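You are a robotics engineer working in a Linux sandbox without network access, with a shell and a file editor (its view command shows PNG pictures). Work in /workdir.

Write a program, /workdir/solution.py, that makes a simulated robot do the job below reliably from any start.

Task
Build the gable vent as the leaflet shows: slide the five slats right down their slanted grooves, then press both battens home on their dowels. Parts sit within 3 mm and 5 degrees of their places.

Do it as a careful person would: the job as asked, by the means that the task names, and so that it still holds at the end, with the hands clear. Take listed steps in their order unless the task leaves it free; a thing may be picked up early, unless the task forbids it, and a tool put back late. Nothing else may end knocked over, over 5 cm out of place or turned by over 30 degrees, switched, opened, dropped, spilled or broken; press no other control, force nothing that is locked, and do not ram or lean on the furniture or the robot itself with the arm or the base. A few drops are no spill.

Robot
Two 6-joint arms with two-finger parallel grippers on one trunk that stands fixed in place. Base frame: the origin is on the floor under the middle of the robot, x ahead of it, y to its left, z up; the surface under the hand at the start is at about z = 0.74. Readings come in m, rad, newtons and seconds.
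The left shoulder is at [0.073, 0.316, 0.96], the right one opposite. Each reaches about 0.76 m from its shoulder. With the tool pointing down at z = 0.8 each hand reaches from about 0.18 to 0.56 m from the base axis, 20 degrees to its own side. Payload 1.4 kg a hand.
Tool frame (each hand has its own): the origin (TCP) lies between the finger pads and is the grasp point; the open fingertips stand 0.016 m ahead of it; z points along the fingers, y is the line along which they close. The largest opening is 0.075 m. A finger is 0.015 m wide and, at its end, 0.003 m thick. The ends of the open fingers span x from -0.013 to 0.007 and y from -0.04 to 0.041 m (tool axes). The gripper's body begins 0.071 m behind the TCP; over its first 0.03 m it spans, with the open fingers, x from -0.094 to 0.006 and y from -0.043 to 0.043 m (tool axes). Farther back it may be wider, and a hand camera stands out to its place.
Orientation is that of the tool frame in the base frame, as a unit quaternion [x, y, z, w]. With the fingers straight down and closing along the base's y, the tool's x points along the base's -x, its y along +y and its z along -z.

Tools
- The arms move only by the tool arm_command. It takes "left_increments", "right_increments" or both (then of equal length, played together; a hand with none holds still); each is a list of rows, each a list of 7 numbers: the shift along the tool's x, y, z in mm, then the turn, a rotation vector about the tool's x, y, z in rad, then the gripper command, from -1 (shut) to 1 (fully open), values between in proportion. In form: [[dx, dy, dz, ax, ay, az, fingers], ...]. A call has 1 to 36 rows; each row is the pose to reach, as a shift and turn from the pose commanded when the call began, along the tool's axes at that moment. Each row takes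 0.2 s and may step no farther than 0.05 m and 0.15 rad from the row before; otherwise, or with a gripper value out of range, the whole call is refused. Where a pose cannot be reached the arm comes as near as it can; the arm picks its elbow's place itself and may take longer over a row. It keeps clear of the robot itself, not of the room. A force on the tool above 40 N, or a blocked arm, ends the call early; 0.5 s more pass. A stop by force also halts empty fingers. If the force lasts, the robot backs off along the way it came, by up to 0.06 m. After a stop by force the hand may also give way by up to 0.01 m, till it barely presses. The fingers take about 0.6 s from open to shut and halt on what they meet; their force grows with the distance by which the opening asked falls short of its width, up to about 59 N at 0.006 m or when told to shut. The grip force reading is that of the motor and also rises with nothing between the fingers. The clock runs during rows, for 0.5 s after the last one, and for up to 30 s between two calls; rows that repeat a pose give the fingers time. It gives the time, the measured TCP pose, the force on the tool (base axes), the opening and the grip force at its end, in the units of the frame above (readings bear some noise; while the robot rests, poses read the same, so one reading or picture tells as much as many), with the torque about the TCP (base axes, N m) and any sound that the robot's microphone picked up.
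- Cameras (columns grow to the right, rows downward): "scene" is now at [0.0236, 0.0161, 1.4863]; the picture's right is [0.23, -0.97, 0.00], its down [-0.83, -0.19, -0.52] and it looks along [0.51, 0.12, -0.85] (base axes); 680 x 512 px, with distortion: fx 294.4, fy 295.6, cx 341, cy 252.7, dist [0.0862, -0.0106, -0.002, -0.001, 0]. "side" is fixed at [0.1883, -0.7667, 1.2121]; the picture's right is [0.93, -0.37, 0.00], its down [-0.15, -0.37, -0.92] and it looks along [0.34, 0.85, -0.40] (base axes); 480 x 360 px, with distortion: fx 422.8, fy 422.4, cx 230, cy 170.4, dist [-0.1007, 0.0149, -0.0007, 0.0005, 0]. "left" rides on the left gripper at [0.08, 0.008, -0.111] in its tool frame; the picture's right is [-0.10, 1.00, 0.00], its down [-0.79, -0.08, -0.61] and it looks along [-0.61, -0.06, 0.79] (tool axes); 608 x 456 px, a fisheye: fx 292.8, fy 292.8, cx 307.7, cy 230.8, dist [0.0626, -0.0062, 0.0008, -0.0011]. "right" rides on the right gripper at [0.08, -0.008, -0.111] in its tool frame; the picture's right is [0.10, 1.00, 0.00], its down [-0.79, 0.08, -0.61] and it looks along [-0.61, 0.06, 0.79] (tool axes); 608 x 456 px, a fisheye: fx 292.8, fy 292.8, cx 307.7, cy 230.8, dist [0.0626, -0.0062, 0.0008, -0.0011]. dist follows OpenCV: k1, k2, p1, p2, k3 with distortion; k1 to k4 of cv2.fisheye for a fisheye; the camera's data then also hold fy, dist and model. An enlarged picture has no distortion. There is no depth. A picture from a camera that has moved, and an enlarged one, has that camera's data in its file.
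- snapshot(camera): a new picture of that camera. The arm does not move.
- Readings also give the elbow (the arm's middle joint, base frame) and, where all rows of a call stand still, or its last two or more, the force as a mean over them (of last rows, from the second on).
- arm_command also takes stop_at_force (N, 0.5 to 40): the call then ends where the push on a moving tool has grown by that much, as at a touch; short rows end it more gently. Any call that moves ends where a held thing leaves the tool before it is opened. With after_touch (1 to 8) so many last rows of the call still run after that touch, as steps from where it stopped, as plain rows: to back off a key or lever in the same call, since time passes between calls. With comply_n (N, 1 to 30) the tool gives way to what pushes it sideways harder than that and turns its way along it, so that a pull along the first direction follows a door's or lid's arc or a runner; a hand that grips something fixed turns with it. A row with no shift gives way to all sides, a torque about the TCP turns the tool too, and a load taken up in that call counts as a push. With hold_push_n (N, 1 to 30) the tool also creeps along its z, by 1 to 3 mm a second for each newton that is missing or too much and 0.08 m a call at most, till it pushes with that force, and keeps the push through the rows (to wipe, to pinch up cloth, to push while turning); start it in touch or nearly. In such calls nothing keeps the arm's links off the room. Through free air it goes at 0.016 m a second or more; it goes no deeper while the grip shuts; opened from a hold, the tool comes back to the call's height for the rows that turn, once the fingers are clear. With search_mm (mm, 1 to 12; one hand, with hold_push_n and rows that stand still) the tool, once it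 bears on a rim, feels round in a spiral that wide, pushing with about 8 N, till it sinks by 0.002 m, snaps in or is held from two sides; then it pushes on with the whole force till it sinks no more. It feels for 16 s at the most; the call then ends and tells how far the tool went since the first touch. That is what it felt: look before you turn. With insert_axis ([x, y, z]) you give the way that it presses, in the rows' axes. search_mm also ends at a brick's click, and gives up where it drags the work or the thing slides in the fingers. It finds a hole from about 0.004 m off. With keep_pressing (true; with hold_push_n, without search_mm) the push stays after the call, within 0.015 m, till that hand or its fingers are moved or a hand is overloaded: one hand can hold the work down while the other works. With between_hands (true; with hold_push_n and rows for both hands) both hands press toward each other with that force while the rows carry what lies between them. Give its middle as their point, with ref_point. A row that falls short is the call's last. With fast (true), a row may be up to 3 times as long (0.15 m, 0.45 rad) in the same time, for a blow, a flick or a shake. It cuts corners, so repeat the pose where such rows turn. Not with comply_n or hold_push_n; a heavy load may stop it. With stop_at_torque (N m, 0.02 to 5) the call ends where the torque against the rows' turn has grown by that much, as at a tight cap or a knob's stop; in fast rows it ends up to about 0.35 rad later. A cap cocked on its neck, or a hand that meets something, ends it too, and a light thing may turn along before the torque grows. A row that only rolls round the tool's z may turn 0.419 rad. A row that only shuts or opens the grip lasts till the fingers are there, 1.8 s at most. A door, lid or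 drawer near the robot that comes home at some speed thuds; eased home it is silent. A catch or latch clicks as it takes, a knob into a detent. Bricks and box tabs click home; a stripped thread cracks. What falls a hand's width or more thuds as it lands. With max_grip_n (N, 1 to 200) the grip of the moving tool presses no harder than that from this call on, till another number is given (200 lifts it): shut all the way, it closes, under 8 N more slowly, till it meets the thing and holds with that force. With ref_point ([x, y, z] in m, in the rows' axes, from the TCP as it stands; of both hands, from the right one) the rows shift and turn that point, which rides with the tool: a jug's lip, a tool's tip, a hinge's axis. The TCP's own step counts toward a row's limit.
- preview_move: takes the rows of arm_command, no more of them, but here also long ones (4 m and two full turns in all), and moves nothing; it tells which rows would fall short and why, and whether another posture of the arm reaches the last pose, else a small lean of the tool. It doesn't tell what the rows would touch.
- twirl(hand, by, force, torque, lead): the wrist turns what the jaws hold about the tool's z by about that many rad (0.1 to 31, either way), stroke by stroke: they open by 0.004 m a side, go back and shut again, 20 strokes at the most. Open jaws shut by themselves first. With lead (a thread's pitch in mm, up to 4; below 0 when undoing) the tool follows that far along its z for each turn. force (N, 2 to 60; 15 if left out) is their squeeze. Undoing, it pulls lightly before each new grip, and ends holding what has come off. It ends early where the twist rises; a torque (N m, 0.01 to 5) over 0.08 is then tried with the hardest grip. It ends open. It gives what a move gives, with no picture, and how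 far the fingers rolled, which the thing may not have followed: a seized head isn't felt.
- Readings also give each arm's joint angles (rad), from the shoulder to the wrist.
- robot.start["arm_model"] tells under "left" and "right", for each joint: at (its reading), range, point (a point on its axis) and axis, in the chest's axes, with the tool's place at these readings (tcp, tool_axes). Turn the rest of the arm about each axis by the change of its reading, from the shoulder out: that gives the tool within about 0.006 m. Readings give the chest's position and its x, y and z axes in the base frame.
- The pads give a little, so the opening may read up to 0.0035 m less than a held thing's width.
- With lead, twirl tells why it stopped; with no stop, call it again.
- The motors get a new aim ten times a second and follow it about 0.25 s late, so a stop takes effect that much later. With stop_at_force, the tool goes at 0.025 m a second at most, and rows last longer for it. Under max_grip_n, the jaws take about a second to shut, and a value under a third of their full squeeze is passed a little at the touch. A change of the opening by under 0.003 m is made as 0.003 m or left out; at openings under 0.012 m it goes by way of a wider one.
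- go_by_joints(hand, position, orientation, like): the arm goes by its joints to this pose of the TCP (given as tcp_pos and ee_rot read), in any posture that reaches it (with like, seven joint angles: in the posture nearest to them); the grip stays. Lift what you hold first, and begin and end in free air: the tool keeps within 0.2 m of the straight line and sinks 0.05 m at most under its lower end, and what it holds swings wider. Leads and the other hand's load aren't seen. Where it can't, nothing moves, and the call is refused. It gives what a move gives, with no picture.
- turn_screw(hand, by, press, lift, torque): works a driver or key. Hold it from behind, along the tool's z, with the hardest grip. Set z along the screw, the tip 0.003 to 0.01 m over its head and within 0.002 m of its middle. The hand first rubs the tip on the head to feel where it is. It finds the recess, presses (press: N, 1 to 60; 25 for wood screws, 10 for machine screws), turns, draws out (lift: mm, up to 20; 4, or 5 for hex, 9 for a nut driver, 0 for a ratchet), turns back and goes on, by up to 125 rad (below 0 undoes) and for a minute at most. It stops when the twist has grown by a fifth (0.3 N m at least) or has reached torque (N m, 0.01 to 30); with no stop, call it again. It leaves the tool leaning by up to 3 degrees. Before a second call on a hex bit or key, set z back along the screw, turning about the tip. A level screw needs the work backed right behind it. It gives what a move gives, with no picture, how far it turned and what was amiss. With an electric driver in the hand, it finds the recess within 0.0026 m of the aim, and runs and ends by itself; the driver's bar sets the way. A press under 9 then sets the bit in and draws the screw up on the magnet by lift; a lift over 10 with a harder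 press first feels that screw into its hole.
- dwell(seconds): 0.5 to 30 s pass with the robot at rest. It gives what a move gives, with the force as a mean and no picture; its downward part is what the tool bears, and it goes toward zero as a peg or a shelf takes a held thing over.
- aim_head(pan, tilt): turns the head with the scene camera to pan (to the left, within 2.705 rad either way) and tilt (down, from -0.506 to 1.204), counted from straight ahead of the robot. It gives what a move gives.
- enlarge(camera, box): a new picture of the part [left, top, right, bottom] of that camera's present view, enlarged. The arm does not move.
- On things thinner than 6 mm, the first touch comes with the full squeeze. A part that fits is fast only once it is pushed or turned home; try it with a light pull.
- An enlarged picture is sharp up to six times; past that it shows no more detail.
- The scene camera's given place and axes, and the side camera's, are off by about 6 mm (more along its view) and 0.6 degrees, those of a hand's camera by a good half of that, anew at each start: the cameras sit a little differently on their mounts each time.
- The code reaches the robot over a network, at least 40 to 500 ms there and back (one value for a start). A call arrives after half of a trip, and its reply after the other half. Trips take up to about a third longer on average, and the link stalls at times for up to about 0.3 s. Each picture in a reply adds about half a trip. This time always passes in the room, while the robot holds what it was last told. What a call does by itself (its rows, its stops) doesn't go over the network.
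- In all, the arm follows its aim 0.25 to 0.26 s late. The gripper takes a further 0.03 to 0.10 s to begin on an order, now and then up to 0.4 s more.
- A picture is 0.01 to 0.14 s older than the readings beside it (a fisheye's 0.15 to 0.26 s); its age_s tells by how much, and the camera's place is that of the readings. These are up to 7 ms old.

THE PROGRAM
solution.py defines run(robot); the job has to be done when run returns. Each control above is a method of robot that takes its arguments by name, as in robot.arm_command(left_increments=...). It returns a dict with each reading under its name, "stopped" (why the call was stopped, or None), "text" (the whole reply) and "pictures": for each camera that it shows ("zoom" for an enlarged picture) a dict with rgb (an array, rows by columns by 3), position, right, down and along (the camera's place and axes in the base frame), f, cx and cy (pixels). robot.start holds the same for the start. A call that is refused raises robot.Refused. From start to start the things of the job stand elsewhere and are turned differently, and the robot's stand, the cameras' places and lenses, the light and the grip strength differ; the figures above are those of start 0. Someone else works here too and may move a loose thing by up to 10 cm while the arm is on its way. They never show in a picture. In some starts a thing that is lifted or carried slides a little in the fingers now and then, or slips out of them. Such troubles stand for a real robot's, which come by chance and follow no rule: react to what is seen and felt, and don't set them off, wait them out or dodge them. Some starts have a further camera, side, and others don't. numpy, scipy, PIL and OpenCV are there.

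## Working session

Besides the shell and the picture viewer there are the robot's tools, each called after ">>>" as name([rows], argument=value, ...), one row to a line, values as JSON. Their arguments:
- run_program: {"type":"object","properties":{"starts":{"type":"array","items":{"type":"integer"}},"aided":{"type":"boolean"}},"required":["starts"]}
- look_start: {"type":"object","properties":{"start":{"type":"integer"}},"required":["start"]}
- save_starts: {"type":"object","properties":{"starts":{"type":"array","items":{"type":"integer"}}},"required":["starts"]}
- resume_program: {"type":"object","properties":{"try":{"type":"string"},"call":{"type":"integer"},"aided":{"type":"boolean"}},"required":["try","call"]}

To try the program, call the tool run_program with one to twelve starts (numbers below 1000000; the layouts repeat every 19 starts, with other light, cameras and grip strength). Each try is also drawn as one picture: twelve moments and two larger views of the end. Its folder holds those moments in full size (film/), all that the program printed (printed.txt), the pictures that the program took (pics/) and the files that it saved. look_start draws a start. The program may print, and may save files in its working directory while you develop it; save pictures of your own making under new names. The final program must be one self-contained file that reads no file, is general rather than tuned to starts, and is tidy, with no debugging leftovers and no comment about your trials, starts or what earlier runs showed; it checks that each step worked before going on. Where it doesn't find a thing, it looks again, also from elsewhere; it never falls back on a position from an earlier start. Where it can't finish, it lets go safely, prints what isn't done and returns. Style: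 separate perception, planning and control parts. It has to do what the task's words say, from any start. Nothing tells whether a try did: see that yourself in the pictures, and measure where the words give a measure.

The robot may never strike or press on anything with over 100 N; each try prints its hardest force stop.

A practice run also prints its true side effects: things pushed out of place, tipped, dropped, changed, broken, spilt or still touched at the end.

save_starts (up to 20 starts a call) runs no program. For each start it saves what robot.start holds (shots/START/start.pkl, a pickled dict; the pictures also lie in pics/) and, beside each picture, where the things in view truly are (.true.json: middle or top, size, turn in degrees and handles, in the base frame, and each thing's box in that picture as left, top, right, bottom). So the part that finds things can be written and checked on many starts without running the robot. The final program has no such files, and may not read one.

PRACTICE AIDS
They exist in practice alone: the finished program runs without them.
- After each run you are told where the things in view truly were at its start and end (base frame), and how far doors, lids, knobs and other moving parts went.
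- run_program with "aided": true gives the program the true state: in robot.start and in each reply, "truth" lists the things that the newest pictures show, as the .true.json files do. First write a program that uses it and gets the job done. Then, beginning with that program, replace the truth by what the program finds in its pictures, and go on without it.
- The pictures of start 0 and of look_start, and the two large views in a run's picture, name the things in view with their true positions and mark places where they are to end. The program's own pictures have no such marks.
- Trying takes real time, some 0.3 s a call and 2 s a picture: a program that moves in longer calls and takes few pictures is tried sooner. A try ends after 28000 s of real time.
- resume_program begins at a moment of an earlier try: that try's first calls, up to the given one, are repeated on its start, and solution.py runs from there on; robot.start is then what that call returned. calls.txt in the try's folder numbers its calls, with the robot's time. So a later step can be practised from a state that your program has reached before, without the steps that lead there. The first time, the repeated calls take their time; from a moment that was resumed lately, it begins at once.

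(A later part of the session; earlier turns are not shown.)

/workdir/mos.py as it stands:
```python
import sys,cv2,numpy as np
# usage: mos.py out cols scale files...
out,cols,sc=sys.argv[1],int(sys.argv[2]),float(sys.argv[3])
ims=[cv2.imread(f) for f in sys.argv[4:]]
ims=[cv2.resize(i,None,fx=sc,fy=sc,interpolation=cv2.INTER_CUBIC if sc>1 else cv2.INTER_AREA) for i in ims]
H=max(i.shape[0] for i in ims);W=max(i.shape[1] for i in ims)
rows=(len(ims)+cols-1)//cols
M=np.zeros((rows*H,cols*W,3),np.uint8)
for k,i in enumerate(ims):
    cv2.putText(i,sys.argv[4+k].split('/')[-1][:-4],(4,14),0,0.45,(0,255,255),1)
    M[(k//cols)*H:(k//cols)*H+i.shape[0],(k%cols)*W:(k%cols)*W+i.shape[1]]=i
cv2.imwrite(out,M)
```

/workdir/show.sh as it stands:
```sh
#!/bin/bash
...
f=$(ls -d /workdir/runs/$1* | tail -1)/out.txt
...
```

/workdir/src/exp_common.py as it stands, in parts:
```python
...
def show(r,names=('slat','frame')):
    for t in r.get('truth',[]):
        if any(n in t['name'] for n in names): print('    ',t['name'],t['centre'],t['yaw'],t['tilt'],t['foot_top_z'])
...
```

```bash
cd /workdir; for s in 3 14 7 12; do echo == $s; ./show.sh 020_start$s 10 200 | grep -v -E "truth|take |entered|seated|frame move.*None"; done
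```

```text
== 3
#11 find frame@(500,29,804|-10.7) 0.954 [0.86 0.95 0.52 0.53 0.44 0.5 0.5 0.58 0.43 0.41]
#14 find rack@(499,386,787|-112.0) 0.91 [0.91 0.58 0.67 0.67 0.77]
#17 find frame@(500,29,804|-10.7) 0.961 [0.87 0.96 0.43 0.46 0.44 0.45 0.45 0.44 0.43 0.46]
#20 find batten0@(496,-278,748|-2.0) 0.895 [0.89 0.64 0.54 0.74 0.53]
#20 frame move inf 1.53 [right (0,-143,-16|180.0) (480,30,844|-60.0)]
#35 carried frame@(476,30,842|-60.1)
#39 frame frame@(475,26,804|-59.9)
#54 rack -0.1 -0.0948 rack@(412,422,787|-112.3)
#93   ! preview_move None left hand would fall short: row 3, 4, 5, 6, 7, 8, 9, 10, 11, 12, 13, 14, 15, 16, 17, 18, 19, 20 (row 3: the arm would meet the other arm; short by 0.022 m and 0.105 rad; anot
#94   ! preview_move None left hand would fall short: row 3, 4, 5, 6, 7, 8, 9, 10, 11, 12, 13, 14, 15, 16, 17, 18, 19, 20 (row 3: the arm would meet the other arm; short by 0.028 m and 0.105 rad; anot
#95   ! preview_move None left hand would fall short: row 3, 4, 5, 6, 7, 8, 9, 10, 11, 12, 13, 14, 15, 16, 17, 18, 19, 20 (row 3: the arm would meet the other arm; short by 0.022 m and 0.105 rad; anot
#96   ! preview_move None left hand would fall short: row 3, 4, 5, 6, 7, 8, 9, 10, 11, 12, 13, 14, 15, 16, 17, 18, 19, 20 (row 3: the arm would meet the other arm; short by 0.029 m and 0.14 rad; anoth
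#97   ! preview_move None left hand would fall short: row 2, 3, 4, 5, 6, 7 (row 2: the arm would meet the other arm; short by 0.053 m and 0.087 rad; another posture of the arm reaches the last pose)
#227 rack 0.0948 0.00188 rack@(502,384,787|-112.3)
#292   ! arm_command None heard: snap
#292 press [ -0.  -0. -20.] [  1.6   1.8  16.6] [-19.   2.  -5.] 31
#298 pressed -1 [ 1.2  3.1]
#330 SETBACK the batten did not find its dowels
#353 SETBACK the batten did not find its dowels
#379 SETBACK the batten did not find its dowels
#402 SETBACK the batten did not find its dowels
== 14
#11 find frame@(513,92,804|-87.6) 0.923 [0.83 0.92 0.65 0.68 0.32 0.33 0.43 0.53 0.37 0.33]
#14 find rack@(467,388,787|-74.6) 0.916 [0.92 0.53 0.53 0.75 0.56]
#17 find frame@(513,92,804|-87.6) 0.935 [0.82 0.93 0.66 0.67 0.42 0.5 0.44 0.45 0.35 0.38]
#20 find batten0@(555,-118,748|-4.8) 0.78 [0.78 0.78 0.51 0.65 0.51]
#33 find rack@(425,375,787|-74.8) 0.8 [0.8 0.64 0.8 0.65 0.54]
#33 rack -0.05 -0.044 rack@(425,375,787|-74.8)
#37 find rack@(422,376,787|-74.6) 0.714 [0.71 0.71 0.49 0.59 0.6]
#37 SETBACK a thing is not where it was
#40 find rack@(422,376,787|-74.9) 0.716 [0.72 0.72 0.59 0.48 0.47]
#40 SETBACK a thing is not where it was
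#43 find rack@(421,374,787|-75.1) 0.715 [0.72 0.62 0.49 0.59 0.46]
#43 SETBACK a thing is not where it was
#46 find rack@(421,376,787|-74.8) 0.715 [0.72 0.72 0.49 0.59 0.47]
#46 SETBACK a thing is not where it was
== 7
#11 find frame@(521,121,804|-96.3) 0.954 [0.83 0.95 0.51 0.57 0.46 0.52 0.69 0.72 0.44 0.42]
#14 find rack@(522,454,787|-68.6) 0.902 [0.9 0.59 0.57 0.72 0.61]
#18 find frame@(521,121,804|-96.3) 0.958 [0.87 0.96 0.4 0.41 0.5 0.52 0.4 0.49 0.62 0.6]
#21 find batten0@(501,-283,748|26.4) 0.887 [0.89 0.65 0.6 0.63 0.62]
#21 frame move 2.34 2 [left (0,-143,-16|180.0) (500,80,844|-100.0)]
#24   ! preview_move None left hand would fall short: row 19, 20 (row 19: joint 6 at its end (1 is at the shoulder); short by 0.011 m and 3.002 rad; another posture of the arm reaches the last pose)
#25   ! preview_move None left hand would fall short: row 19, 20 (row 19: joint 6 at its end (1 is at the shoulder); short by 0.012 m and 3.002 rad; another posture of the arm reaches the last pose)
#26   ! preview_move None left hand would fall short: row 19, 20 (row 19: joint 6 at its end (1 is at the shoulder); short by 0.013 m and 3.002 rad; another posture of the arm reaches the last pose)
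#27   ! preview_move None left hand would fall short: row 19, 20 (row 19: joint 6 at its end (1 is at the shoulder); short by 0.01 m and 3.054 rad; another posture of the arm reaches the last pose)
#28   ! preview_move None left hand would fall short: row 19, 20 (row 19: joint 6 at its end (1 is at the shoulder); short by 0.011 m and 3.037 rad; another posture of the arm reaches the last pose)
#29   ! preview_move None left hand would fall short: row 18, 19, 20 (row 18: joint 6 at its end (1 is at the shoulder); short by 0.01 m and 3.002 rad; another posture of the arm reaches the last pose
#30   ! preview_move None left hand would fall short: row 16, 17, 18, 19, 20 (row 16: joint 6 at its end (1 is at the shoulder); short by 0.009 m and 3.089 rad; another posture of the arm reaches the 
#31   ! preview_move None left hand would fall short: row 18, 19, 20 (row 18: joint 6 at its end (1 is at the shoulder); short by 0.01 m and 3.002 rad; another posture of the arm reaches the last pose
#32   ! preview_move None left hand would fall short: row 17, 18, 19, 20 (row 17: joint 6 at its end (1 is at the shoulder); short by 0.013 m and 3.002 rad; another posture of the arm reaches the last
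#33   ! preview_move None left hand would fall short: row 18, 19, 20 (row 18: joint 6 at its end (1 is at the shoulder); short by 0.012 m and 3.002 rad; another posture of the arm reaches the last pos
#34   ! preview_move None left hand would fall short: row 19, 20 (row 19: joint 6 at its end (1 is at the shoulder); short by 0.03 m and 2.845 rad; another posture of the arm reaches the last pose)
#35   ! preview_move None left hand would fall short: row 17, 18, 19, 20 (row 17: joint 6 at its end (1 is at the shoulder); short by 0.035 m and 2.845 rad; another posture of the arm reaches the last
#37   ! preview_move None left hand would fall short: row 19, 20 (row 19: joint 6 at its end (1 is at the shoulder); short by 0.011 m and 3.002 rad; another posture of the arm reaches the last pose)
#38   ! preview_move None left hand would fall short: row 19, 20 (row 19: joint 6 at its end (1 is at the shoulder); short by 0.012 m and 3.002 rad; another posture of the arm reaches the last pose)
#39   ! preview_move None left hand would fall short: row 19, 20 (row 19: joint 6 at its end (1 is at the shoulder); short by 0.013 m and 3.002 rad; another posture of the arm reaches the last pose)
#40   ! preview_move None left hand would fall short: row 19, 20 (row 19: joint 6 at its end (1 is at the shoulder); short by 0.01 m and 3.054 rad; another posture of the arm reaches the last pose)
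#41   ! preview_move None left hand would fall short: row 19, 20 (row 19: joint 6 at its end (1 is at the shoulder); short by 0.011 m and 3.037 rad; another posture of the arm reaches the last pose)
#42   ! preview_move None left hand would fall short: row 18, 19, 20 (row 18: joint 6 at its end (1 is at the shoulder); short by 0.01 m and 3.002 rad; another posture of the arm reaches the last pose
#43   ! preview_move None left hand would fall short: row 16, 17, 18, 19, 20 (row 16: joint 6 at its end (1 is at the shoulder); short by 0.009 m and 3.089 rad; another posture of the arm reaches the 
#44   ! preview_move None left hand would fall short: row 18, 19, 20 (row 18: joint 6 at its end (1 is at the shoulder); short by 0.01 m and 3.002 rad; another posture of the arm reaches the last pose
#45   ! preview_move None left hand would fall short: row 17, 18, 19, 20 (row 17: joint 6 at its end (1 is at the shoulder); short by 0.013 m and 3.002 rad; another posture of the arm reaches the last
#46   ! preview_move None left hand would fall short: row 18, 19, 20 (row 18: joint 6 at its end (1 is at the shoulder); short by 0.012 m and 3.002 rad; another posture of the arm reaches the last pos
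#47   ! preview_move None left hand would fall short: row 19, 20 (row 19: joint 6 at its end (1 is at the shoulder); short by 0.03 m and 2.845 rad; another posture of the arm reaches the last pose)
#48   ! preview_move None left hand would fall short: row 17, 18, 19, 20 (row 17: joint 6 at its end (1 is at the shoulder); short by 0.035 m and 2.845 rad; another posture of the arm reaches the last
#48 SETBACK the left arm finds no free way
#48 frame move 2.34 2 [left (0,-143,-16|180.0) (500,80,844|-100.0)]
#50   ! preview_move None left hand would fall short: row 19, 20 (row 19: joint 6 at its end (1 is at the shoulder); short by 0.011 m and 3.002 rad; another posture of the arm reaches the last pose)
#51   ! preview_move None left hand would fall short: row 19, 20 (row 19: joint 6 at its end (1 is at the shoulder); short by 0.012 m and 3.002 rad; another posture of the arm reaches the last pose)
#52   ! preview_move None left hand would fall short: row 19, 20 (row 19: joint 6 at its end (1 is at the shoulder); short by 0.013 m and 3.002 rad; another posture of the arm reaches the last pose)
#53   ! preview_move None left hand would fall short: row 19, 20 (row 19: joint 6 at its end (1 is at the shoulder); short by 0.01 m and 3.054 rad; another posture of the arm reaches the last pose)
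#54   ! preview_move None left hand would fall short: row 19, 20 (row 19: joint 6 at its end (1 is at the shoulder); short by 0.011 m and 3.037 rad; another posture of the arm reaches the last pose)
#55   ! preview_move None left hand would fall short: row 18, 19, 20 (row 18: joint 6 at its end (1 is at the shoulder); short by 0.01 m and 3.002 rad; another posture of the arm reaches the last pose
#56   ! preview_move None left hand would fall short: row 16, 17, 18, 19, 20 (row 16: joint 6 at its end (1 is at the shoulder); short by 0.009 m and 3.089 rad; another posture of the arm reaches the 
#57   ! preview_move None left hand would fall short: row 18, 19, 20 (row 18: joint 6 at its end (1 is at the shoulder); short by 0.01 m and 3.002 rad; another posture of the arm reaches the last pose
#58   ! preview_move None left hand would fall short: row 17, 18, 19, 20 (row 17: joint 6 at its end (1 is at the shoulder); short by 0.013 m and 3.002 rad; another posture of the arm reaches the last
#59   ! preview_move None left hand would fall short: row 18, 19, 20 (row 18: joint 6 at its end (1 is at the shoulder); short by 0.012 m and 3.002 rad; another posture of the arm reaches the last pos
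#60   ! preview_move None left hand would fall short: row 19, 20 (row 19: joint 6 at its end (1 is at the shoulder); short by 0.03 m and 2.845 rad; another posture of the arm reaches the last pose)
#61   ! preview_move None left hand would fall short: row 17, 18, 19, 20 (row 17: joint 6 at its end (1 is at the shoulder); short by 0.035 m and 2.845 rad; another posture of the arm reaches the last
#63   ! preview_move None left hand would fall short: row 19, 20 (row 19: joint 6 at its end (1 is at the shoulder); short by 0.011 m and 3.002 rad; another posture of the arm reaches the last pose)
#64   ! preview_move None left hand would fall short: row 19, 20 (row 19: joint 6 at its end (1 is at the shoulder); short by 0.012 m and 3.002 rad; another posture of the arm reaches the last pose)
#65   ! preview_move None left hand would fall short: row 19, 20 (row 19: joint 6 at its end (1 is at the shoulder); short by 0.013 m and 3.002 rad; another posture of the arm reaches the last pose)
#66   ! preview_move None left hand would fall short: row 19, 20 (row 19: joint 6 at its end (1 is at the shoulder); short by 0.01 m and 3.054 rad; another posture of the arm reaches the last pose)
#67   ! preview_move None left hand would fall short: row 19, 20 (row 19: joint 6 at its end (1 is at the shoulder); short by 0.011 m and 3.037 rad; another posture of the arm reaches the last pose)
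#68   ! preview_move None left hand would fall short: row 18, 19, 20 (row 18: joint 6 at its end (1 is at the shoulder); short by 0.01 m and 3.002 rad; another posture of the arm reaches the last pose
#69   ! preview_move None left hand would fall short: row 16, 17, 18, 19, 20 (row 16: joint 6 at its end (1 is at the shoulder); short by 0.009 m and 3.089 rad; another posture of the arm reaches the 
#70   ! preview_move None left hand would fall short: row 18, 19, 20 (row 18: joint 6 at its end (1 is at the shoulder); short by 0.01 m and 3.002 rad; another posture of the arm reaches the last pose
#71   ! preview_move None left hand would fall short: row 17, 18, 19, 20 (row 17: joint 6 at its end (1 is at the shoulder); short by 0.013 m and 3.002 rad; another posture of the arm reaches the last
#72   ! preview_move None left hand would fall short: row 18, 19, 20 (row 18: joint 6 at its end (1 is at the shoulder); short by 0.012 m and 3.002 rad; another posture of the arm reaches the last pos
#73   ! preview_move None left hand would fall short: row 19, 20 (row 19: joint 6 at its end (1 is at the shoulder); short by 0.03 m and 2.845 rad; another posture of the arm reaches the last pose)
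#74   ! preview_move None left hand would fall short: row 17, 18, 19, 20 (row 17: joint 6 at its end (1 is at the shoulder); short by 0.035 m and 2.845 rad; another posture of the arm reaches the last
#74 SETBACK the left arm finds no free way
#74 frame move 2.34 2 [left (0,-143,-16|180.0) (500,80,844|-100.0)]
#76   ! preview_move None left hand would fall short: row 19, 20 (row 19: joint 6 at its end (1 is at the shoulder); short by 0.011 m and 3.002 rad; another posture of the arm reaches the last pose)
#77   ! preview_move None left hand would fall short: row 19, 20 (row 19: joint 6 at its end (1 is at the shoulder); short by 0.012 m and 3.002 rad; another posture of the arm reaches the last pose)
#78   ! preview_move None left hand would fall short: row 19, 20 (row 19: joint 6 at its end (1 is at the shoulder); short by 0.013 m and 3.002 rad; another posture of the arm reaches the last pose)
#79   ! preview_move None left hand would fall short: row 19, 20 (row 19: joint 6 at its end (1 is at the shoulder); short by 0.01 m and 3.054 rad; another posture of the arm reaches the last pose)
#80   ! preview_move None left hand would fall short: row 19, 20 (row 19: joint 6 at its end (1 is at the shoulder); short by 0.011 m and 3.037 rad; another posture of the arm reaches the last pose)
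#81   ! preview_move None left hand would fall short: row 18, 19, 20 (row 18: joint 6 at its end (1 is at the shoulder); short by 0.01 m and 3.002 rad; another posture of the arm reaches the last pose
#82   ! preview_move None left hand would fall short: row 16, 17, 18, 19, 20 (row 16: joint 6 at its end (1 is at the shoulder); short by 0.009 m and 3.089 rad; another posture of the arm reaches the 
#83   ! preview_move None left hand would fall short: row 18, 19, 20 (row 18: joint 6 at its end (1 is at the shoulder); short by 0.01 m and 3.002 rad; another posture of the arm reaches the last pose
#84   ! preview_move None left hand would fall short: row 17, 18, 19, 20 (row 17: joint 6 at its end (1 is at the shoulder); short by 0.013 m and 3.002 rad; another posture of the arm reaches the last
#85   ! preview_move None left hand would fall short: row 18, 19, 20 (row 18: joint 6 at its end (1 is at the shoulder); short by 0.012 m and 3.002 rad; another posture of the arm reaches the last pos
#86   ! preview_move None left hand would fall short: row 19, 20 (row 19: joint 6 at its end (1 is at the shoulder); short by 0.03 m and 2.845 rad; another posture of the arm reaches the last pose)
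#87   ! preview_move None left hand would fall short: row 17, 18, 19, 20 (row 17: joint 6 at its end (1 is at the shoulder); short by 0.035 m and 2.845 rad; another posture of the arm reaches the last
#89   ! preview_move None left hand would fall short: row 19, 20 (row 19: joint 6 at its end (1 is at the shoulder); short by 0.011 m and 3.002 rad; another posture of the arm reaches the last pose)
#90   ! preview_move None left hand would fall short: row 19, 20 (row 19: joint 6 at its end (1 is at the shoulder); short by 0.012 m and 3.002 rad; another posture of the arm reaches the last pose)
#91   ! preview_move None left hand would fall short: row 19, 20 (row 19: joint 6 at its end (1 is at the shoulder); short by 0.013 m and 3.002 rad; another posture of the arm reaches the last pose)
#92   ! preview_move None left hand would fall short: row 19, 20 (row 19: joint 6 at its end (1 is at the shoulder); short by 0.01 m and 3.054 rad; another posture of the arm reaches the last pose)
#93   ! preview_move None left hand would fall short: row 19, 20 (row 19: joint 6 at its end (1 is at the shoulder); short by 0.011 m and 3.037 rad; another posture of the arm reaches the last pose)
#94   ! preview_move None left hand would fall short: row 18, 19, 20 (row 18: joint 6 at its end (1 is at the shoulder); short by 0.01 m and 3.002 rad; another posture of the arm reaches the last pose
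#95   ! preview_move None left hand would fall short: row 16, 17, 18, 19, 20 (row 16: joint 6 at its end (1 is at the shoulder); short by 0.009 m and 3.089 rad; another posture of the arm reaches the 
#96   ! preview_move None left hand would fall short: row 18, 19, 20 (row 18: joint 6 at its end (1 is at the shoulder); short by 0.01 m and 3.002 rad; another posture of the arm reaches the last pose
#97   ! preview_move None left hand would fall short: row 17, 18, 19, 20 (row 17: joint 6 at its end (1 is at the shoulder); short by 0.013 m and 3.002 rad; another posture of the arm reaches the last
#98   ! preview_move None left hand would fall short: row 18, 19, 20 (row 18: joint 6 at its end (1 is at the shoulder); short by 0.012 m and 3.002 rad; another posture of the arm reaches the last pos
#99   ! preview_move None left hand would fall short: row 19, 20 (row 19: joint 6 at its end (1 is at the shoulder); short by 0.03 m and 2.845 rad; another posture of the arm reaches the last pose)
#100   ! preview_move None left hand would fall short: row 17, 18, 19, 20 (row 17: joint 6 at its end (1 is at the shoulder); short by 0.035 m and 2.845 rad; another posture of the arm reaches the las
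#100 SETBACK the left arm finds no free way
#100 frame move 2.34 2 [left (0,-143,-16|180.0) (500,80,844|-100.0)]
#102   ! preview_move None left hand would fall short: row 19, 20 (row 19: joint 6 at its end (1 is at the shoulder); short by 0.011 m and 3.002 rad; another posture of the arm reaches the last pose)
#103   ! preview_move None left hand would fall short: row 19, 20 (row 19: joint 6 at its end (1 is at the shoulder); short by 0.012 m and 3.002 rad; another posture of the arm reaches the last pose)
#104   ! preview_move None left hand would fall short: row 19, 20 (row 19: joint 6 at its end (1 is at the shoulder); short by 0.013 m and 3.002 rad; another posture of the arm reaches the last pose)
#105   ! preview_move None left hand would fall short: row 19, 20 (row 19: joint 6 at its end (1 is at the shoulder); short by 0.01 m and 3.054 rad; another posture of the arm reaches the last pose)
#106   ! preview_move None left hand would fall short: row 19, 20 (row 19: joint 6 at its end (1 is at the shoulder); short by 0.011 m and 3.037 rad; another posture of the arm reaches the last pose)
#107   ! preview_move None left hand would fall short: row 18, 19, 20 (row 18: joint 6 at its end (1 is at the shoulder); short by 0.01 m and 3.002 rad; another posture of the arm reaches the last pos
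#108   ! preview_move None left hand would fall short: row 16, 17, 18, 19, 20 (row 16: joint 6 at its end (1 is at the shoulder); short by 0.009 m and 3.089 rad; another posture of the arm reaches the
#109   ! preview_move None left hand would fall short: row 18, 19, 20 (row 18: joint 6 at its end (1 is at the shoulder); short by 0.01 m and 3.002 rad; another posture of the arm reaches the last pos
#110   ! preview_move None left hand would fall short: row 17, 18, 19, 20 (row 17: joint 6 at its end (1 is at the shoulder); short by 0.013 m and 3.002 rad; another posture of the arm reaches the las
#111   ! preview_move None left hand would fall short: row 18, 19, 20 (row 18: joint 6 at its end (1 is at the shoulder); short by 0.012 m and 3.002 rad; another posture of the arm reaches the last po
#112   ! preview_move None left hand would fall short: row 19, 20 (row 19: joint 6 at its end (1 is at the shoulder); short by 0.03 m and 2.845 rad; another posture of the arm reaches the last pose)
#113   ! preview_move None left hand would fall short: row 17, 18, 19, 20 (row 17: joint 6 at its end (1 is at the shoulder); short by 0.035 m and 2.845 rad; another posture of the arm reaches the las
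#115   ! preview_move None left hand would fall short: row 19, 20 (row 19: joint 6 at its end (1 is at the shoulder); short by 0.011 m and 3.002 rad; another posture of the arm reaches the last pose)
#116   ! preview_move None left hand would fall short: row 19, 20 (row 19: joint 6 at its end (1 is at the shoulder); short by 0.012 m and 3.002 rad; another posture of the arm reaches the last pose)
#117   ! preview_move None left hand would fall short: row 19, 20 (row 19: joint 6 at its end (1 is at the shoulder); short by 0.013 m and 3.002 rad; another posture of the arm reaches the last pose)
#118   ! preview_move None left hand would fall short: row 19, 20 (row 19: joint 6 at its end (1 is at the shoulder); short by 0.01 m and 3.054 rad; another posture of the arm reaches the last pose)
#119   ! preview_move None left hand would fall short: row 19, 20 (row 19: joint 6 at its end (1 is at the shoulder); short by 0.011 m and 3.037 rad; another posture of the arm reaches the last pose)
#120   ! preview_move None left hand would fall short: row 18, 19, 20 (row 18: joint 6 at its end (1 is at the shoulder); short by 0.01 m and 3.002 rad; another posture of the arm reaches the last pos
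#121   ! preview_move None left hand would fall short: row 16, 17, 18, 19, 20 (row 16: joint 6 at its end (1 is at the shoulder); short by 0.009 m and 3.089 rad; another posture of the arm reaches the
#122   ! preview_move None left hand would fall short: row 18, 19, 20 (row 18: joint 6 at its end (1 is at the shoulder); short by 0.01 m and 3.002 rad; another posture of the arm reaches the last pos
#123   ! preview_move None left hand would fall short: row 17, 18, 19, 20 (row 17: joint 6 at its end (1 is at the shoulder); short by 0.013 m and 3.002 rad; another posture of the arm reaches the las
#124   ! preview_move None left hand would fall short: row 18, 19, 20 (row 18: joint 6 at its end (1 is at the shoulder); short by 0.012 m and 3.002 rad; another posture of the arm reaches the last po
#125   ! preview_move None left hand would fall short: row 19, 20 (row 19: joint 6 at its end (1 is at the shoulder); short by 0.03 m and 2.845 rad; another posture of the arm reaches the last pose)
#126   ! preview_move None left hand would fall short: row 17, 18, 19, 20 (row 17: joint 6 at its end (1 is at the shoulder); short by 0.035 m and 2.845 rad; another posture of the arm reaches the las
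#126 SETBACK the left arm finds no free way
== 12
#12 find frame@(530,-116,804|83.8) 0.908 [0.91 0.8 0.42 0.42 0.37 0.36 0.42 0.41 0.31 0.31]
#15 find rack@(519,198,787|-113.7) 0.94 [0.94 0.58 0.6 0.59 0.78]
#18 find frame@(530,-117,804|83.8) 0.898 [0.9 0.81 0.45 0.5 0.5 0.52 0.41 0.4 0.31 0.3]
#21 find batten0@(530,-439,748|-1.5) 0.866 [0.87 0.64 0.63 0.55 0.52]
#21 frame move inf 2.75 [right (-118,0,-16|90.0) (420,-110,844|180.0)]
#36 carried frame@(422,-109,842|-179.7)
#40 frame frame@(419,-111,804|-179.7)
#53 find rack@(435,237,787|-114.0) 0.816 [0.82 0.66 0.6 0.67 0.55]
#53 rack -0.1 -0.0926 rack@(435,237,787|-114.0)
#58 find rack@(440,247,787|-114.1) 0.69 [0.59 0.69 0.53 0.64 0.59]
#58 SETBACK a thing is not where it was
#64 find rack@(436,238,787|-114.3) 0.792 [0.79 0.57 0.69 0.65 0.52]
#64 SETBACK a thing is not where it was
#70 find rack@(435,237,787|-114.2) 0.785 [0.58 0.78 0.53 0.64 0.59]
#70 SETBACK a thing is not where it was
#76 find rack@(436,242,787|-114.1) 0.671 [0.58 0.67 0.52 0.63 0.59]
#76 SETBACK a thing is not where it was
```

```bash
cd /workdir; cat > show.sh <<'E'
#!/bin/bash
# show.sh run [from call] [width]: condensed log
f=$(ls -d /workdir/runs/$1* | tail -1)/out.txt
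grep -v -E "^#[0-9]+ (look|    glide|align)|preview_move" $f | awk -v n=${2:-0} '{c=substr($1,2)+0; if(c>=n)print}' | cut -c1-${3:-150} | head -${4:-60}
E
cat > brief.sh <<'E'
#!/bin/bash
# brief.sh run prefix: only the unusual lines of every start
for d in /workdir/runs/$1*; do echo "== $(basename $d) previews refused: $(grep -c preview_move $d/out.txt)"; grep -E "SETBACK|  ! arm|pressed|^#[0-9]+ (press|frame frame|rack |LOST|push)|Traceback" $d/out.txt | grep -v "None heard: snap" | cut -c1-${2:-140} | head -${3:-14}; done
E
chmod +x brief.sh
sed -n '/^#31[0-9]/,/^#331/p' runs/020_start3/out.txt | grep -v preview | cut -c1-200 | head -40; python3 mos.py v/a.png 2 0.8 runs/020_start14/look037.jpg runs/020_start12/look058.jpg
```

```text
#314 look l[-0.   1.9  0.4 -0.3  0.  -0.2] r[ 0.5 -0.9 -0.8  0.   0.3  0.1] batten0:0.90(33)/0.88(19) frame:0.88(169)/0.84(135)
#315     glide r 2 [ 3.1 -1.4  1.3  0.4  0.4  0.2] [ 1.8  0.   0. ] room 0.67
#316     glide r 1 [-3.   0.8 -1.5 -0.4 -0.1 -0.2] [-2.4 -0.4 -0.6] room 0.64
#317     glide r 1 [ 0.7 -0.3  1.   0.1 -0.  -0.1] [ 1.7  0.1 -1. ] room 0.67
#318     glide r 1 [-0.5  0.2 -0.7 -0.2 -0.2 -0.2] [ 1.6  0.1 -0.3] room 0.67
#320 look l[ 0.3  0.1  1.   0.  -0.3  0. ] r[-0.   2.1  0.3  0.2  0.1  0. ] batten0:0.91(33)/0.91(19) frame:0.87(146)/0.80(141)
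#320 align [-0.2  3.6  0.9 -0.2  2.8  0.2]
#321     glide r 1 [ 0.4 -0.5 -0.6  0.  -0.2  0.3] [-3.1 -1.6 -1.5] room 0.67
#322     glide r 1 [-1.3 -0.3 -0.3  0.  -0.  -0.2] [-2.8 -0.5 -0.8] room 0.65
#323     glide r 1 [ 1.2  0.2  0.5 -0.   0.1 -0.2] [ 2.1  1.6 -0.1] room 0.66
#324     glide r 1 [ 1.4  0.6  0.7  0.1  0.2  0.2] [ 0.7  0.3 -0.8] room 0.66
#326 look l[ 0.1  0.1  0.1 -0.1 -0.1 -0. ] r[-0.2 -0.1 -0.5 -0.   0.  -0. ] batten0:0.92(33)/0.91(19) frame:0.87(146)/0.79(140)
#326 align [-0.9  0.2 -1.1 -0.9  0.9 -0.1]
#327     glide r 2 [ -8.8   1.3 -17.   -0.1  -0.5   0.5] [-1.   0.1  6.1] room 0.69
#329 look l[ 0.2 -0.   0.2 -0.1 -0.1  0. ] r[-0.5  1.  -1.3 -0.  -0.1 -0. ] batten0:0.90(33)/0.87(22) frame:0.89(128)/0.76(139)
#329 entered [  0.7   1.6   9.2   0.7   3.7  12.2]
#329    truth cedar batten [0.416, 0.132, 0.812] -59 0
#329    truth cedar batten [0.539, -0.074, 0.822] -59 1
#330     glide r 2 [-1.   0.6  0.4 -0.4 -0.1  0.4] [-0.7 -0.1 -0.9] room 0.67
#330 SETBACK the batten did not find its dowels
#331     glide r 1 [-3.1 -0.4 -1.8  0.1 -0.6 -0.1] [ 2.7  2.7 -0.6] room 0.67
```

View /workdir/v/a.png

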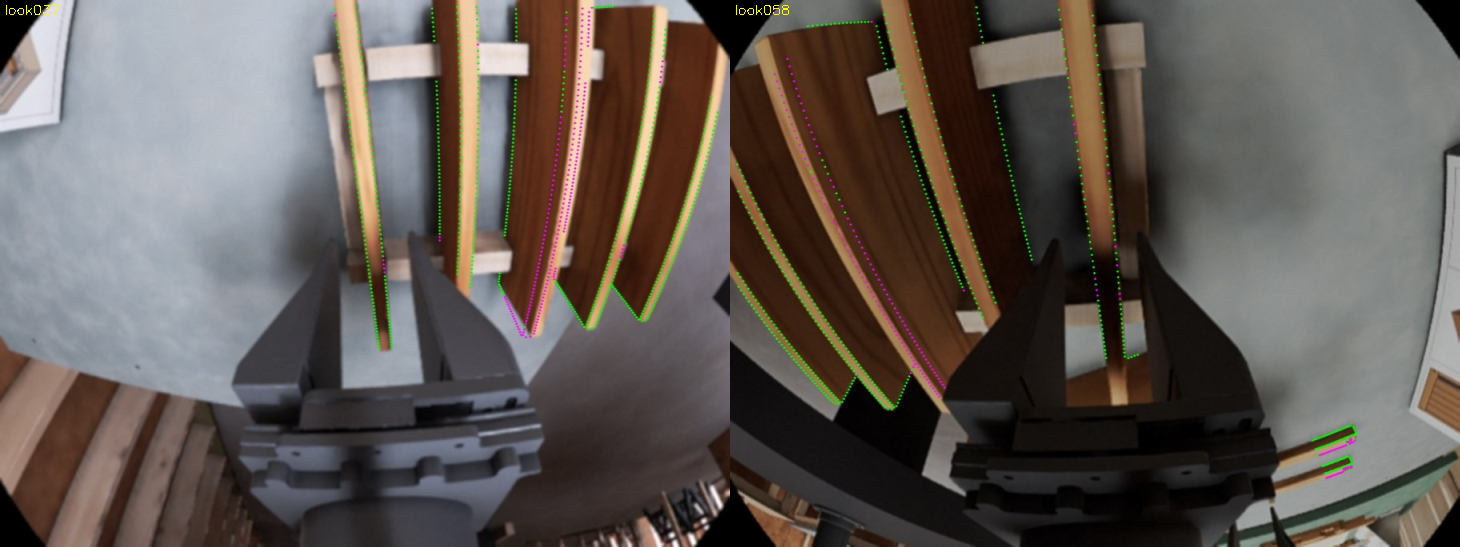

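```bash
cd /workdir && ls && wc -l src/*.py && cat build.sh && cat src/a_geom.py src/b_parts.py
```

```text
__pycache__
brief.sh
build.sh
dev.py
lib.py
meas.py
mos.py
pics
reach.py
runs
shots
show.sh
solution.py
src
start0
t1.py
t10.py
t11.py
t12.py
t13.py
t14.py
t15.py
t2.py
t3.py
t4.py
t5.py
t6.py
t7.py
t8.py
t9.py
v
    80 src/a_geom.py
   188 src/b_parts.py
   384 src/c_vision.py
   105 src/d_kin.py
   175 src/e_arm.py
    37 src/exp1.py
    53 src/exp2.py
    18 src/exp3.py
    30 src/exp4.py
     9 src/exp5.py
    28 src/exp6.py
    26 src/exp7.py
    30 src/exp8.py
    45 src/exp_common.py
   186 src/f_bench.py
   134 src/g_plan.py
   242 src/h_grips.py
   212 src/i_skills.py
   104 src/j_job.py
    42 src/kin.py
    65 src/zdev.py
  2193 total
#!/bin/bash
# build.sh [extra file]: development build;  build.sh final: clean build
cd /workdir
if [ "$1" = final ]; then python3 final.py; else cat src/[a-z]_*.py src/zdev.py $1 > solution.py; fi
python3 -m py_compile solution.py
"""Builds the gable vent: five slats into their slanted grooves, two battens onto their dowels."""
import functools
import itertools

import cv2
import numpy as np
from scipy.spatial import ConvexHull
from scipy.spatial.transform import Rotation

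# =============================================================================
# Geometry helpers. A pose is a 4 x 4 matrix; lengths are metres.
# =============================================================================

MM = 1e-3
DEG = np.pi / 180


def pose(rotation=None, position=(0, 0, 0)):
    result = np.eye(4)
    if rotation is not None:
        result[:3, :3] = rotation
    result[:3, 3] = position
    return result


def shift(x=0.0, y=0.0, z=0.0):
    return pose(None, (x, y, z))


def turn(axis, angle):
    """One pose, or a stack of them for an array of angles."""
    c, s = np.cos(angle), np.sin(angle)
    i, j = {'x': (1, 2), 'y': (2, 0), 'z': (0, 1)}[axis]
    result = np.zeros(np.shape(angle) + (4, 4)) + np.eye(4)
    result[..., i, i], result[..., i, j], result[..., j, i], result[..., j, j] = c, -s, s, c
    return result


def flat(x, y, z, yaw):
    return shift(x, y, z) @ turn('z', yaw)


def inverse(t):
    return pose(t[:3, :3].T, -t[:3, :3].T @ t[:3, 3])


def apply(t, points):
    return np.asarray(points) @ t[:3, :3].T + t[:3, 3]


def from_vector(v):
    """Pose from [shift, rotation vector]."""
    return pose(cv2.Rodrigues(np.array(v[3:], float))[0], v[:3])


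def to_vector(t):
    return np.r_[t[:3, 3], Rotation.from_matrix(t[:3, :3]).as_rotvec()]


def blend(a, b, share):
    return a @ from_vector(to_vector(inverse(a) @ b) * share)


def apart(a, b):
    """Distance and angle between two poses."""
    v = to_vector(inverse(a) @ b)
    return np.linalg.norm(v[:3]), np.linalg.norm(v[3:])


def yaw_of(t):
    return np.arctan2(t[1, 0], t[0, 0])


def wrap(angle, period=2 * np.pi):
    return (angle + period / 2) % period - period / 2


def unit(v):
    return v / np.maximum(np.linalg.norm(v, axis=-1, keepdims=True), 1e-12)


# =============================================================================
# The kit's parts and the robot's own shape
# =============================================================================

BENCH_Z = 0.74
# Frame axes: origin in the middle of its top, x along the slats, grooves falling toward +y.
FRAME_SIZE = np.array([254.0, 305.0, 63.5]) * MM
FRAME_TOP = BENCH_Z + FRAME_SIZE[2]
WALL = 19 * MM
GROOVE_DEPTH, GROOVE_PITCH, GROOVES = 7 * MM, 46 * MM, 5
DOWEL_X, DOWEL_Y, DOWEL_HEIGHT, HOLE_RADIUS = 120 * MM, 141.7 * MM, 14.5 * MM, 4.6 * MM
SLAT_SIZE = np.array([228.0, 9.5, 70.0]) * MM
BATTEN_SIZE = np.array([305.0, 32.0, 16.0]) * MM
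RACK_PITCH, RACK_SLAT_Z, RACK_SLOT_DEPTH = 55 * MM, BENCH_Z + 47 * MM, 22 * MM
AXES = np.eye(3)


def slat_seat(groove):
    """A seated slat in the frame's axes: its z points up the groove."""
    return shift(0, -83.3 * MM + groove * GROOVE_PITCH, -29.6 * MM) @ turn('x', 45 * DEG)


def batten_seat(stile):
    return shift(stile * DOWEL_X, 0, BATTEN_SIZE[2] / 2) @ turn('z', 90 * DEG)


def rack_slot(slot):
    return shift(y=(slot - 2) * RACK_PITCH)


def box_corners(low, high):
    return np.array(list(itertools.product(*zip(low, high))))


class Solid:
    """A convex piece of matter, for tests of sight lines and of clearance."""

    def __init__(self, corners):
        self.corners = np.asarray(corners, float)
        planes = np.unique(np.round(ConvexHull(self.corners).equations, 6), axis=0)
        self.normals, self.offsets = planes[:, :3], planes[:, 3]
        self.rim = np.vstack([self.corners, [(a + b) / 2 for a, b in itertools.combinations(self.corners, 2)]])

    def skin(self, spacing):
        """Points all over the surface."""
        points = []
        for a, b, c in self.corners[ConvexHull(self.corners).simplices]:
            a, b, c = min(itertools.permutations((a, b, c)), key=lambda t: -np.linalg.norm(t[1] - t[2]))
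            u, v = np.meshgrid(*(np.linspace(0, 1, int(np.linalg.norm(end - a) / spacing) + 2) for end in (b, c)))
            inside = u + v < 1.001
            points.append(a + np.outer(u[inside], b - a) + np.outer(v[inside], c - a))
        return np.unique(np.round(np.vstack(points), 4), axis=0)

    def distance(self, points):
        """Never more than the true distance; below 0 inside."""
        return (points @ self.normals.T + self.offsets).max(-1)

    def hides(self, eye, points, margin):
        """Whether the solid, grown by margin, stands between the eye and each point."""
        start = self.normals @ eye + self.offsets - margin
        if start.max() < 0:
            return np.zeros(len(points), bool)
        slope = (points - eye) @ self.normals.T
        slope[np.abs(slope) < 1e-12] = 1e-12
        crossing = -start / slope
        enters = np.where(slope < 0, crossing, 0).max(1)
        leaves = np.where(slope > 0, crossing, 1).min(1)
        return np.maximum(enters, 0) < np.minimum(leaves, 1)


class Shape:
    """Points along a part's edges, each with the two faces that meet there, and the part's solids."""

    def __init__(self, spacing=3 * MM):
        self.spacing = spacing
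        self.solids = []
        self.edges = 0
        self.samples = np.zeros((0, 15))

    def add_edge(self, a, b, face1, face2, bevel=0.0, trust=1.0):
        a, b = np.array(a, float), np.array(b, float)
        length = np.linalg.norm(b - a)
        count = max(2, int(length / self.spacing) - 1)
        end = min(3 * MM / length, 0.35)
        points = a + np.linspace(end, 1 - end, count)[:, None] * (b - a)
        common = np.r_[(b - a) / length, unit(np.array(face1, float)), unit(np.array(face2, float)),
                       bevel, trust, self.edges]
        self.samples = np.vstack([self.samples, np.c_[points, np.tile(common, (count, 1))]])
        self.edges += 1

    def add_box(self, size, bevel):
        half = np.asarray(size) / 2
        for along in range(3):
            i, j = (along + 1) % 3, (along + 2) % 3
            for si, sj in itertools.product((-1, 1), repeat=2):
                middle = si * half[i] * AXES[i] + sj * half[j] * AXES[j]
                self.add_edge(middle - half[along] * AXES[along], middle + half[along] * AXES[along],
                              si * AXES[i], sj * AXES[j], bevel)
        self.solids.append(Solid(box_corners(-half, half)))
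        return self


def frame_shape():
    shape = Shape()
    (wide, long, _), high = FRAME_SIZE / 2, FRAME_SIZE[2]
    inner, rail, back, mesh = wide - WALL, long - WALL, wide - WALL + GROOVE_DEPTH, -59.6 * MM
    x, y, z = AXES
    for s in (-1, 1):
        shape.add_edge((s * wide, -long, 0), (s * wide, long, 0), z, s * x)
        shape.add_edge((s * wide, -long, -high), (s * wide, long, -high), s * x, -z, trust=0.4)
        shape.add_edge((s * inner, -rail, mesh), (s * inner, rail, mesh), -s * x, -z, trust=0.4)
        shape.add_edge((-inner, s * long, 0), (inner, s * long, 0), z, s * y, 1 * MM)
        shape.add_edge((-inner, s * rail, 0), (inner, s * rail, 0), z, -s * y, 1 * MM)
        shape.add_edge((-wide, s * long, -high), (wide, s * long, -high), s * y, -z, trust=0.4)
        shape.add_edge((-inner, s * rail, mesh), (inner, s * rail, mesh), -s * y, -z, trust=0.4)
        for t in (-1, 1):
            shape.add_edge((s * wide, t * long, 0), (s * wide, t * long, -high), s * x, t * y)
            shape.add_edge((s * inner, t * long, 0), (s * wide, t * long, 0), z, t * y)
        land = -rail
        for groove in range(GROOVES):
            near, lip = np.array([-125.6, -104.0]) * MM + groove * GROOVE_PITCH
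            shape.add_edge((s * inner, land, 0), (s * inner, near, 0), z, -s * x, 1 * MM)
            shape.add_edge((s * back, near, 0), (s * back, lip, 0), z, -s * x)
            shape.add_edge((s * inner, lip, 0), (s * back, lip, 0), z, -y - z)
            shape.add_edge((s * inner, lip + 5.5 * MM, -7 * MM), (s * inner, lip + 48 * MM, -49.5 * MM),
                           -s * x, -y - z, trust=0.4)
            land = lip
        shape.add_edge((s * inner, land, 0), (s * inner, rail, 0), z, -s * x, 1 * MM)
        shape.solids.append(Solid(box_corners((s * inner, -long, -high), (s * wide, long, 0))))
        shape.solids.append(Solid(box_corners((-inner, s * rail, -high), (inner, s * long, 0))))
    return shape


def batten_shape():
    shape, top = Shape().add_box(BATTEN_SIZE, 1.2 * MM), BATTEN_SIZE[2] / 2
    for end in (-1, 1):
        for outward in turn('z', np.arange(6) * 60 * DEG)[:, :3, 0]:
            rim, along = (end * DOWEL_Y, 0, top) + HOLE_RADIUS * outward, np.cross(AXES[2], outward) * 2 * MM
            shape.add_edge(rim - along, rim + along, AXES[2], -outward, trust=0.4)
    return shape


def rack_shape():
    """The pale rack only hides things; it is found by the slats that stand in it."""
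    shape, foot = Shape(), BENCH_Z - RACK_SLAT_Z
    for s in (-1, 1):
        shape.solids.append(Solid(box_corners((s * 64 * MM, -135 * MM, foot), (s * 85 * MM, 135 * MM, foot + 34 * MM))))
    return shape


def finger_shape():
    """The outline of the fully open fingers, as the hand's own camera sees it."""
    shape = Shape(spacing=1 * MM)
    for s in (-1, 1):
        tip, kink, knuckle, toe, heel = np.array([(7.2, 39.3, 17.6), (7.9, 44.3, -13.9), (8.4, 55.7, -42.5),
                                                  (-2.9, 37.5, 18.6), (-42.3, 38.0, -35.0)]) * (1, s, 1) * MM
        shape.add_edge(tip, kink, (1, 0, 0), (0, s, 0))
        shape.add_edge(kink, knuckle, (1, 0, 0), (0, s, 0))
        shape.add_edge(toe, heel, (0, -s, 0), (-0.83, 0, 0.56))
    return shape


@functools.lru_cache(None)
def gripper_solids(opening):
    """Body, wrist, camera and fingers in the tool's axes."""
    solids = [Solid(box_corners((-95, -45, -112), (8, 45, -71)) * MM),
              Solid(box_corners((-78, -34, -200), (-10, 34, -112)) * MM),
              Solid(box_corners((-10, -20, -165), (100, 20, -113)) * MM),
              Solid(box_corners((-70, -opening / MM / 2, -71), (8, opening / MM / 2, -55)) * MM)]
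    sections = ((17, -5, 3), (-14, -28, 7), (-45, -51, 20), (-71, -70, 22))
    for s in (-1, 1):
        for pair in zip(sections, sections[1:]):
            solids.append(Solid([(x * MM, s * (opening / 2 + y * MM), z * MM) for z, heel, thick in pair
                                 for x in (heel, 8) for y in (0, thick)]))
    return solids


FRAME = frame_shape()
SLAT = Shape().add_box(SLAT_SIZE, 1.2 * MM)
BATTEN = batten_shape()
RACK = rack_shape()
FINGERS = finger_shape()
# Upper arm, forearm and wrist, each in the axes of the joint that carries it.
LINKS = (Solid(box_corners((-45, -50, -40), (45, 50, 300)) * MM),
         Solid(np.vstack([box_corners((-45, -50, -40), (45, 50, 100)), box_corners((210, -35, 25), (280, 35, 95))]) * MM),
         Solid(box_corners((-40, -40, -110), (40, 40, 30)) * MM))
STAND_FRONT, STAND_TOP = 0.17, 0.91
```

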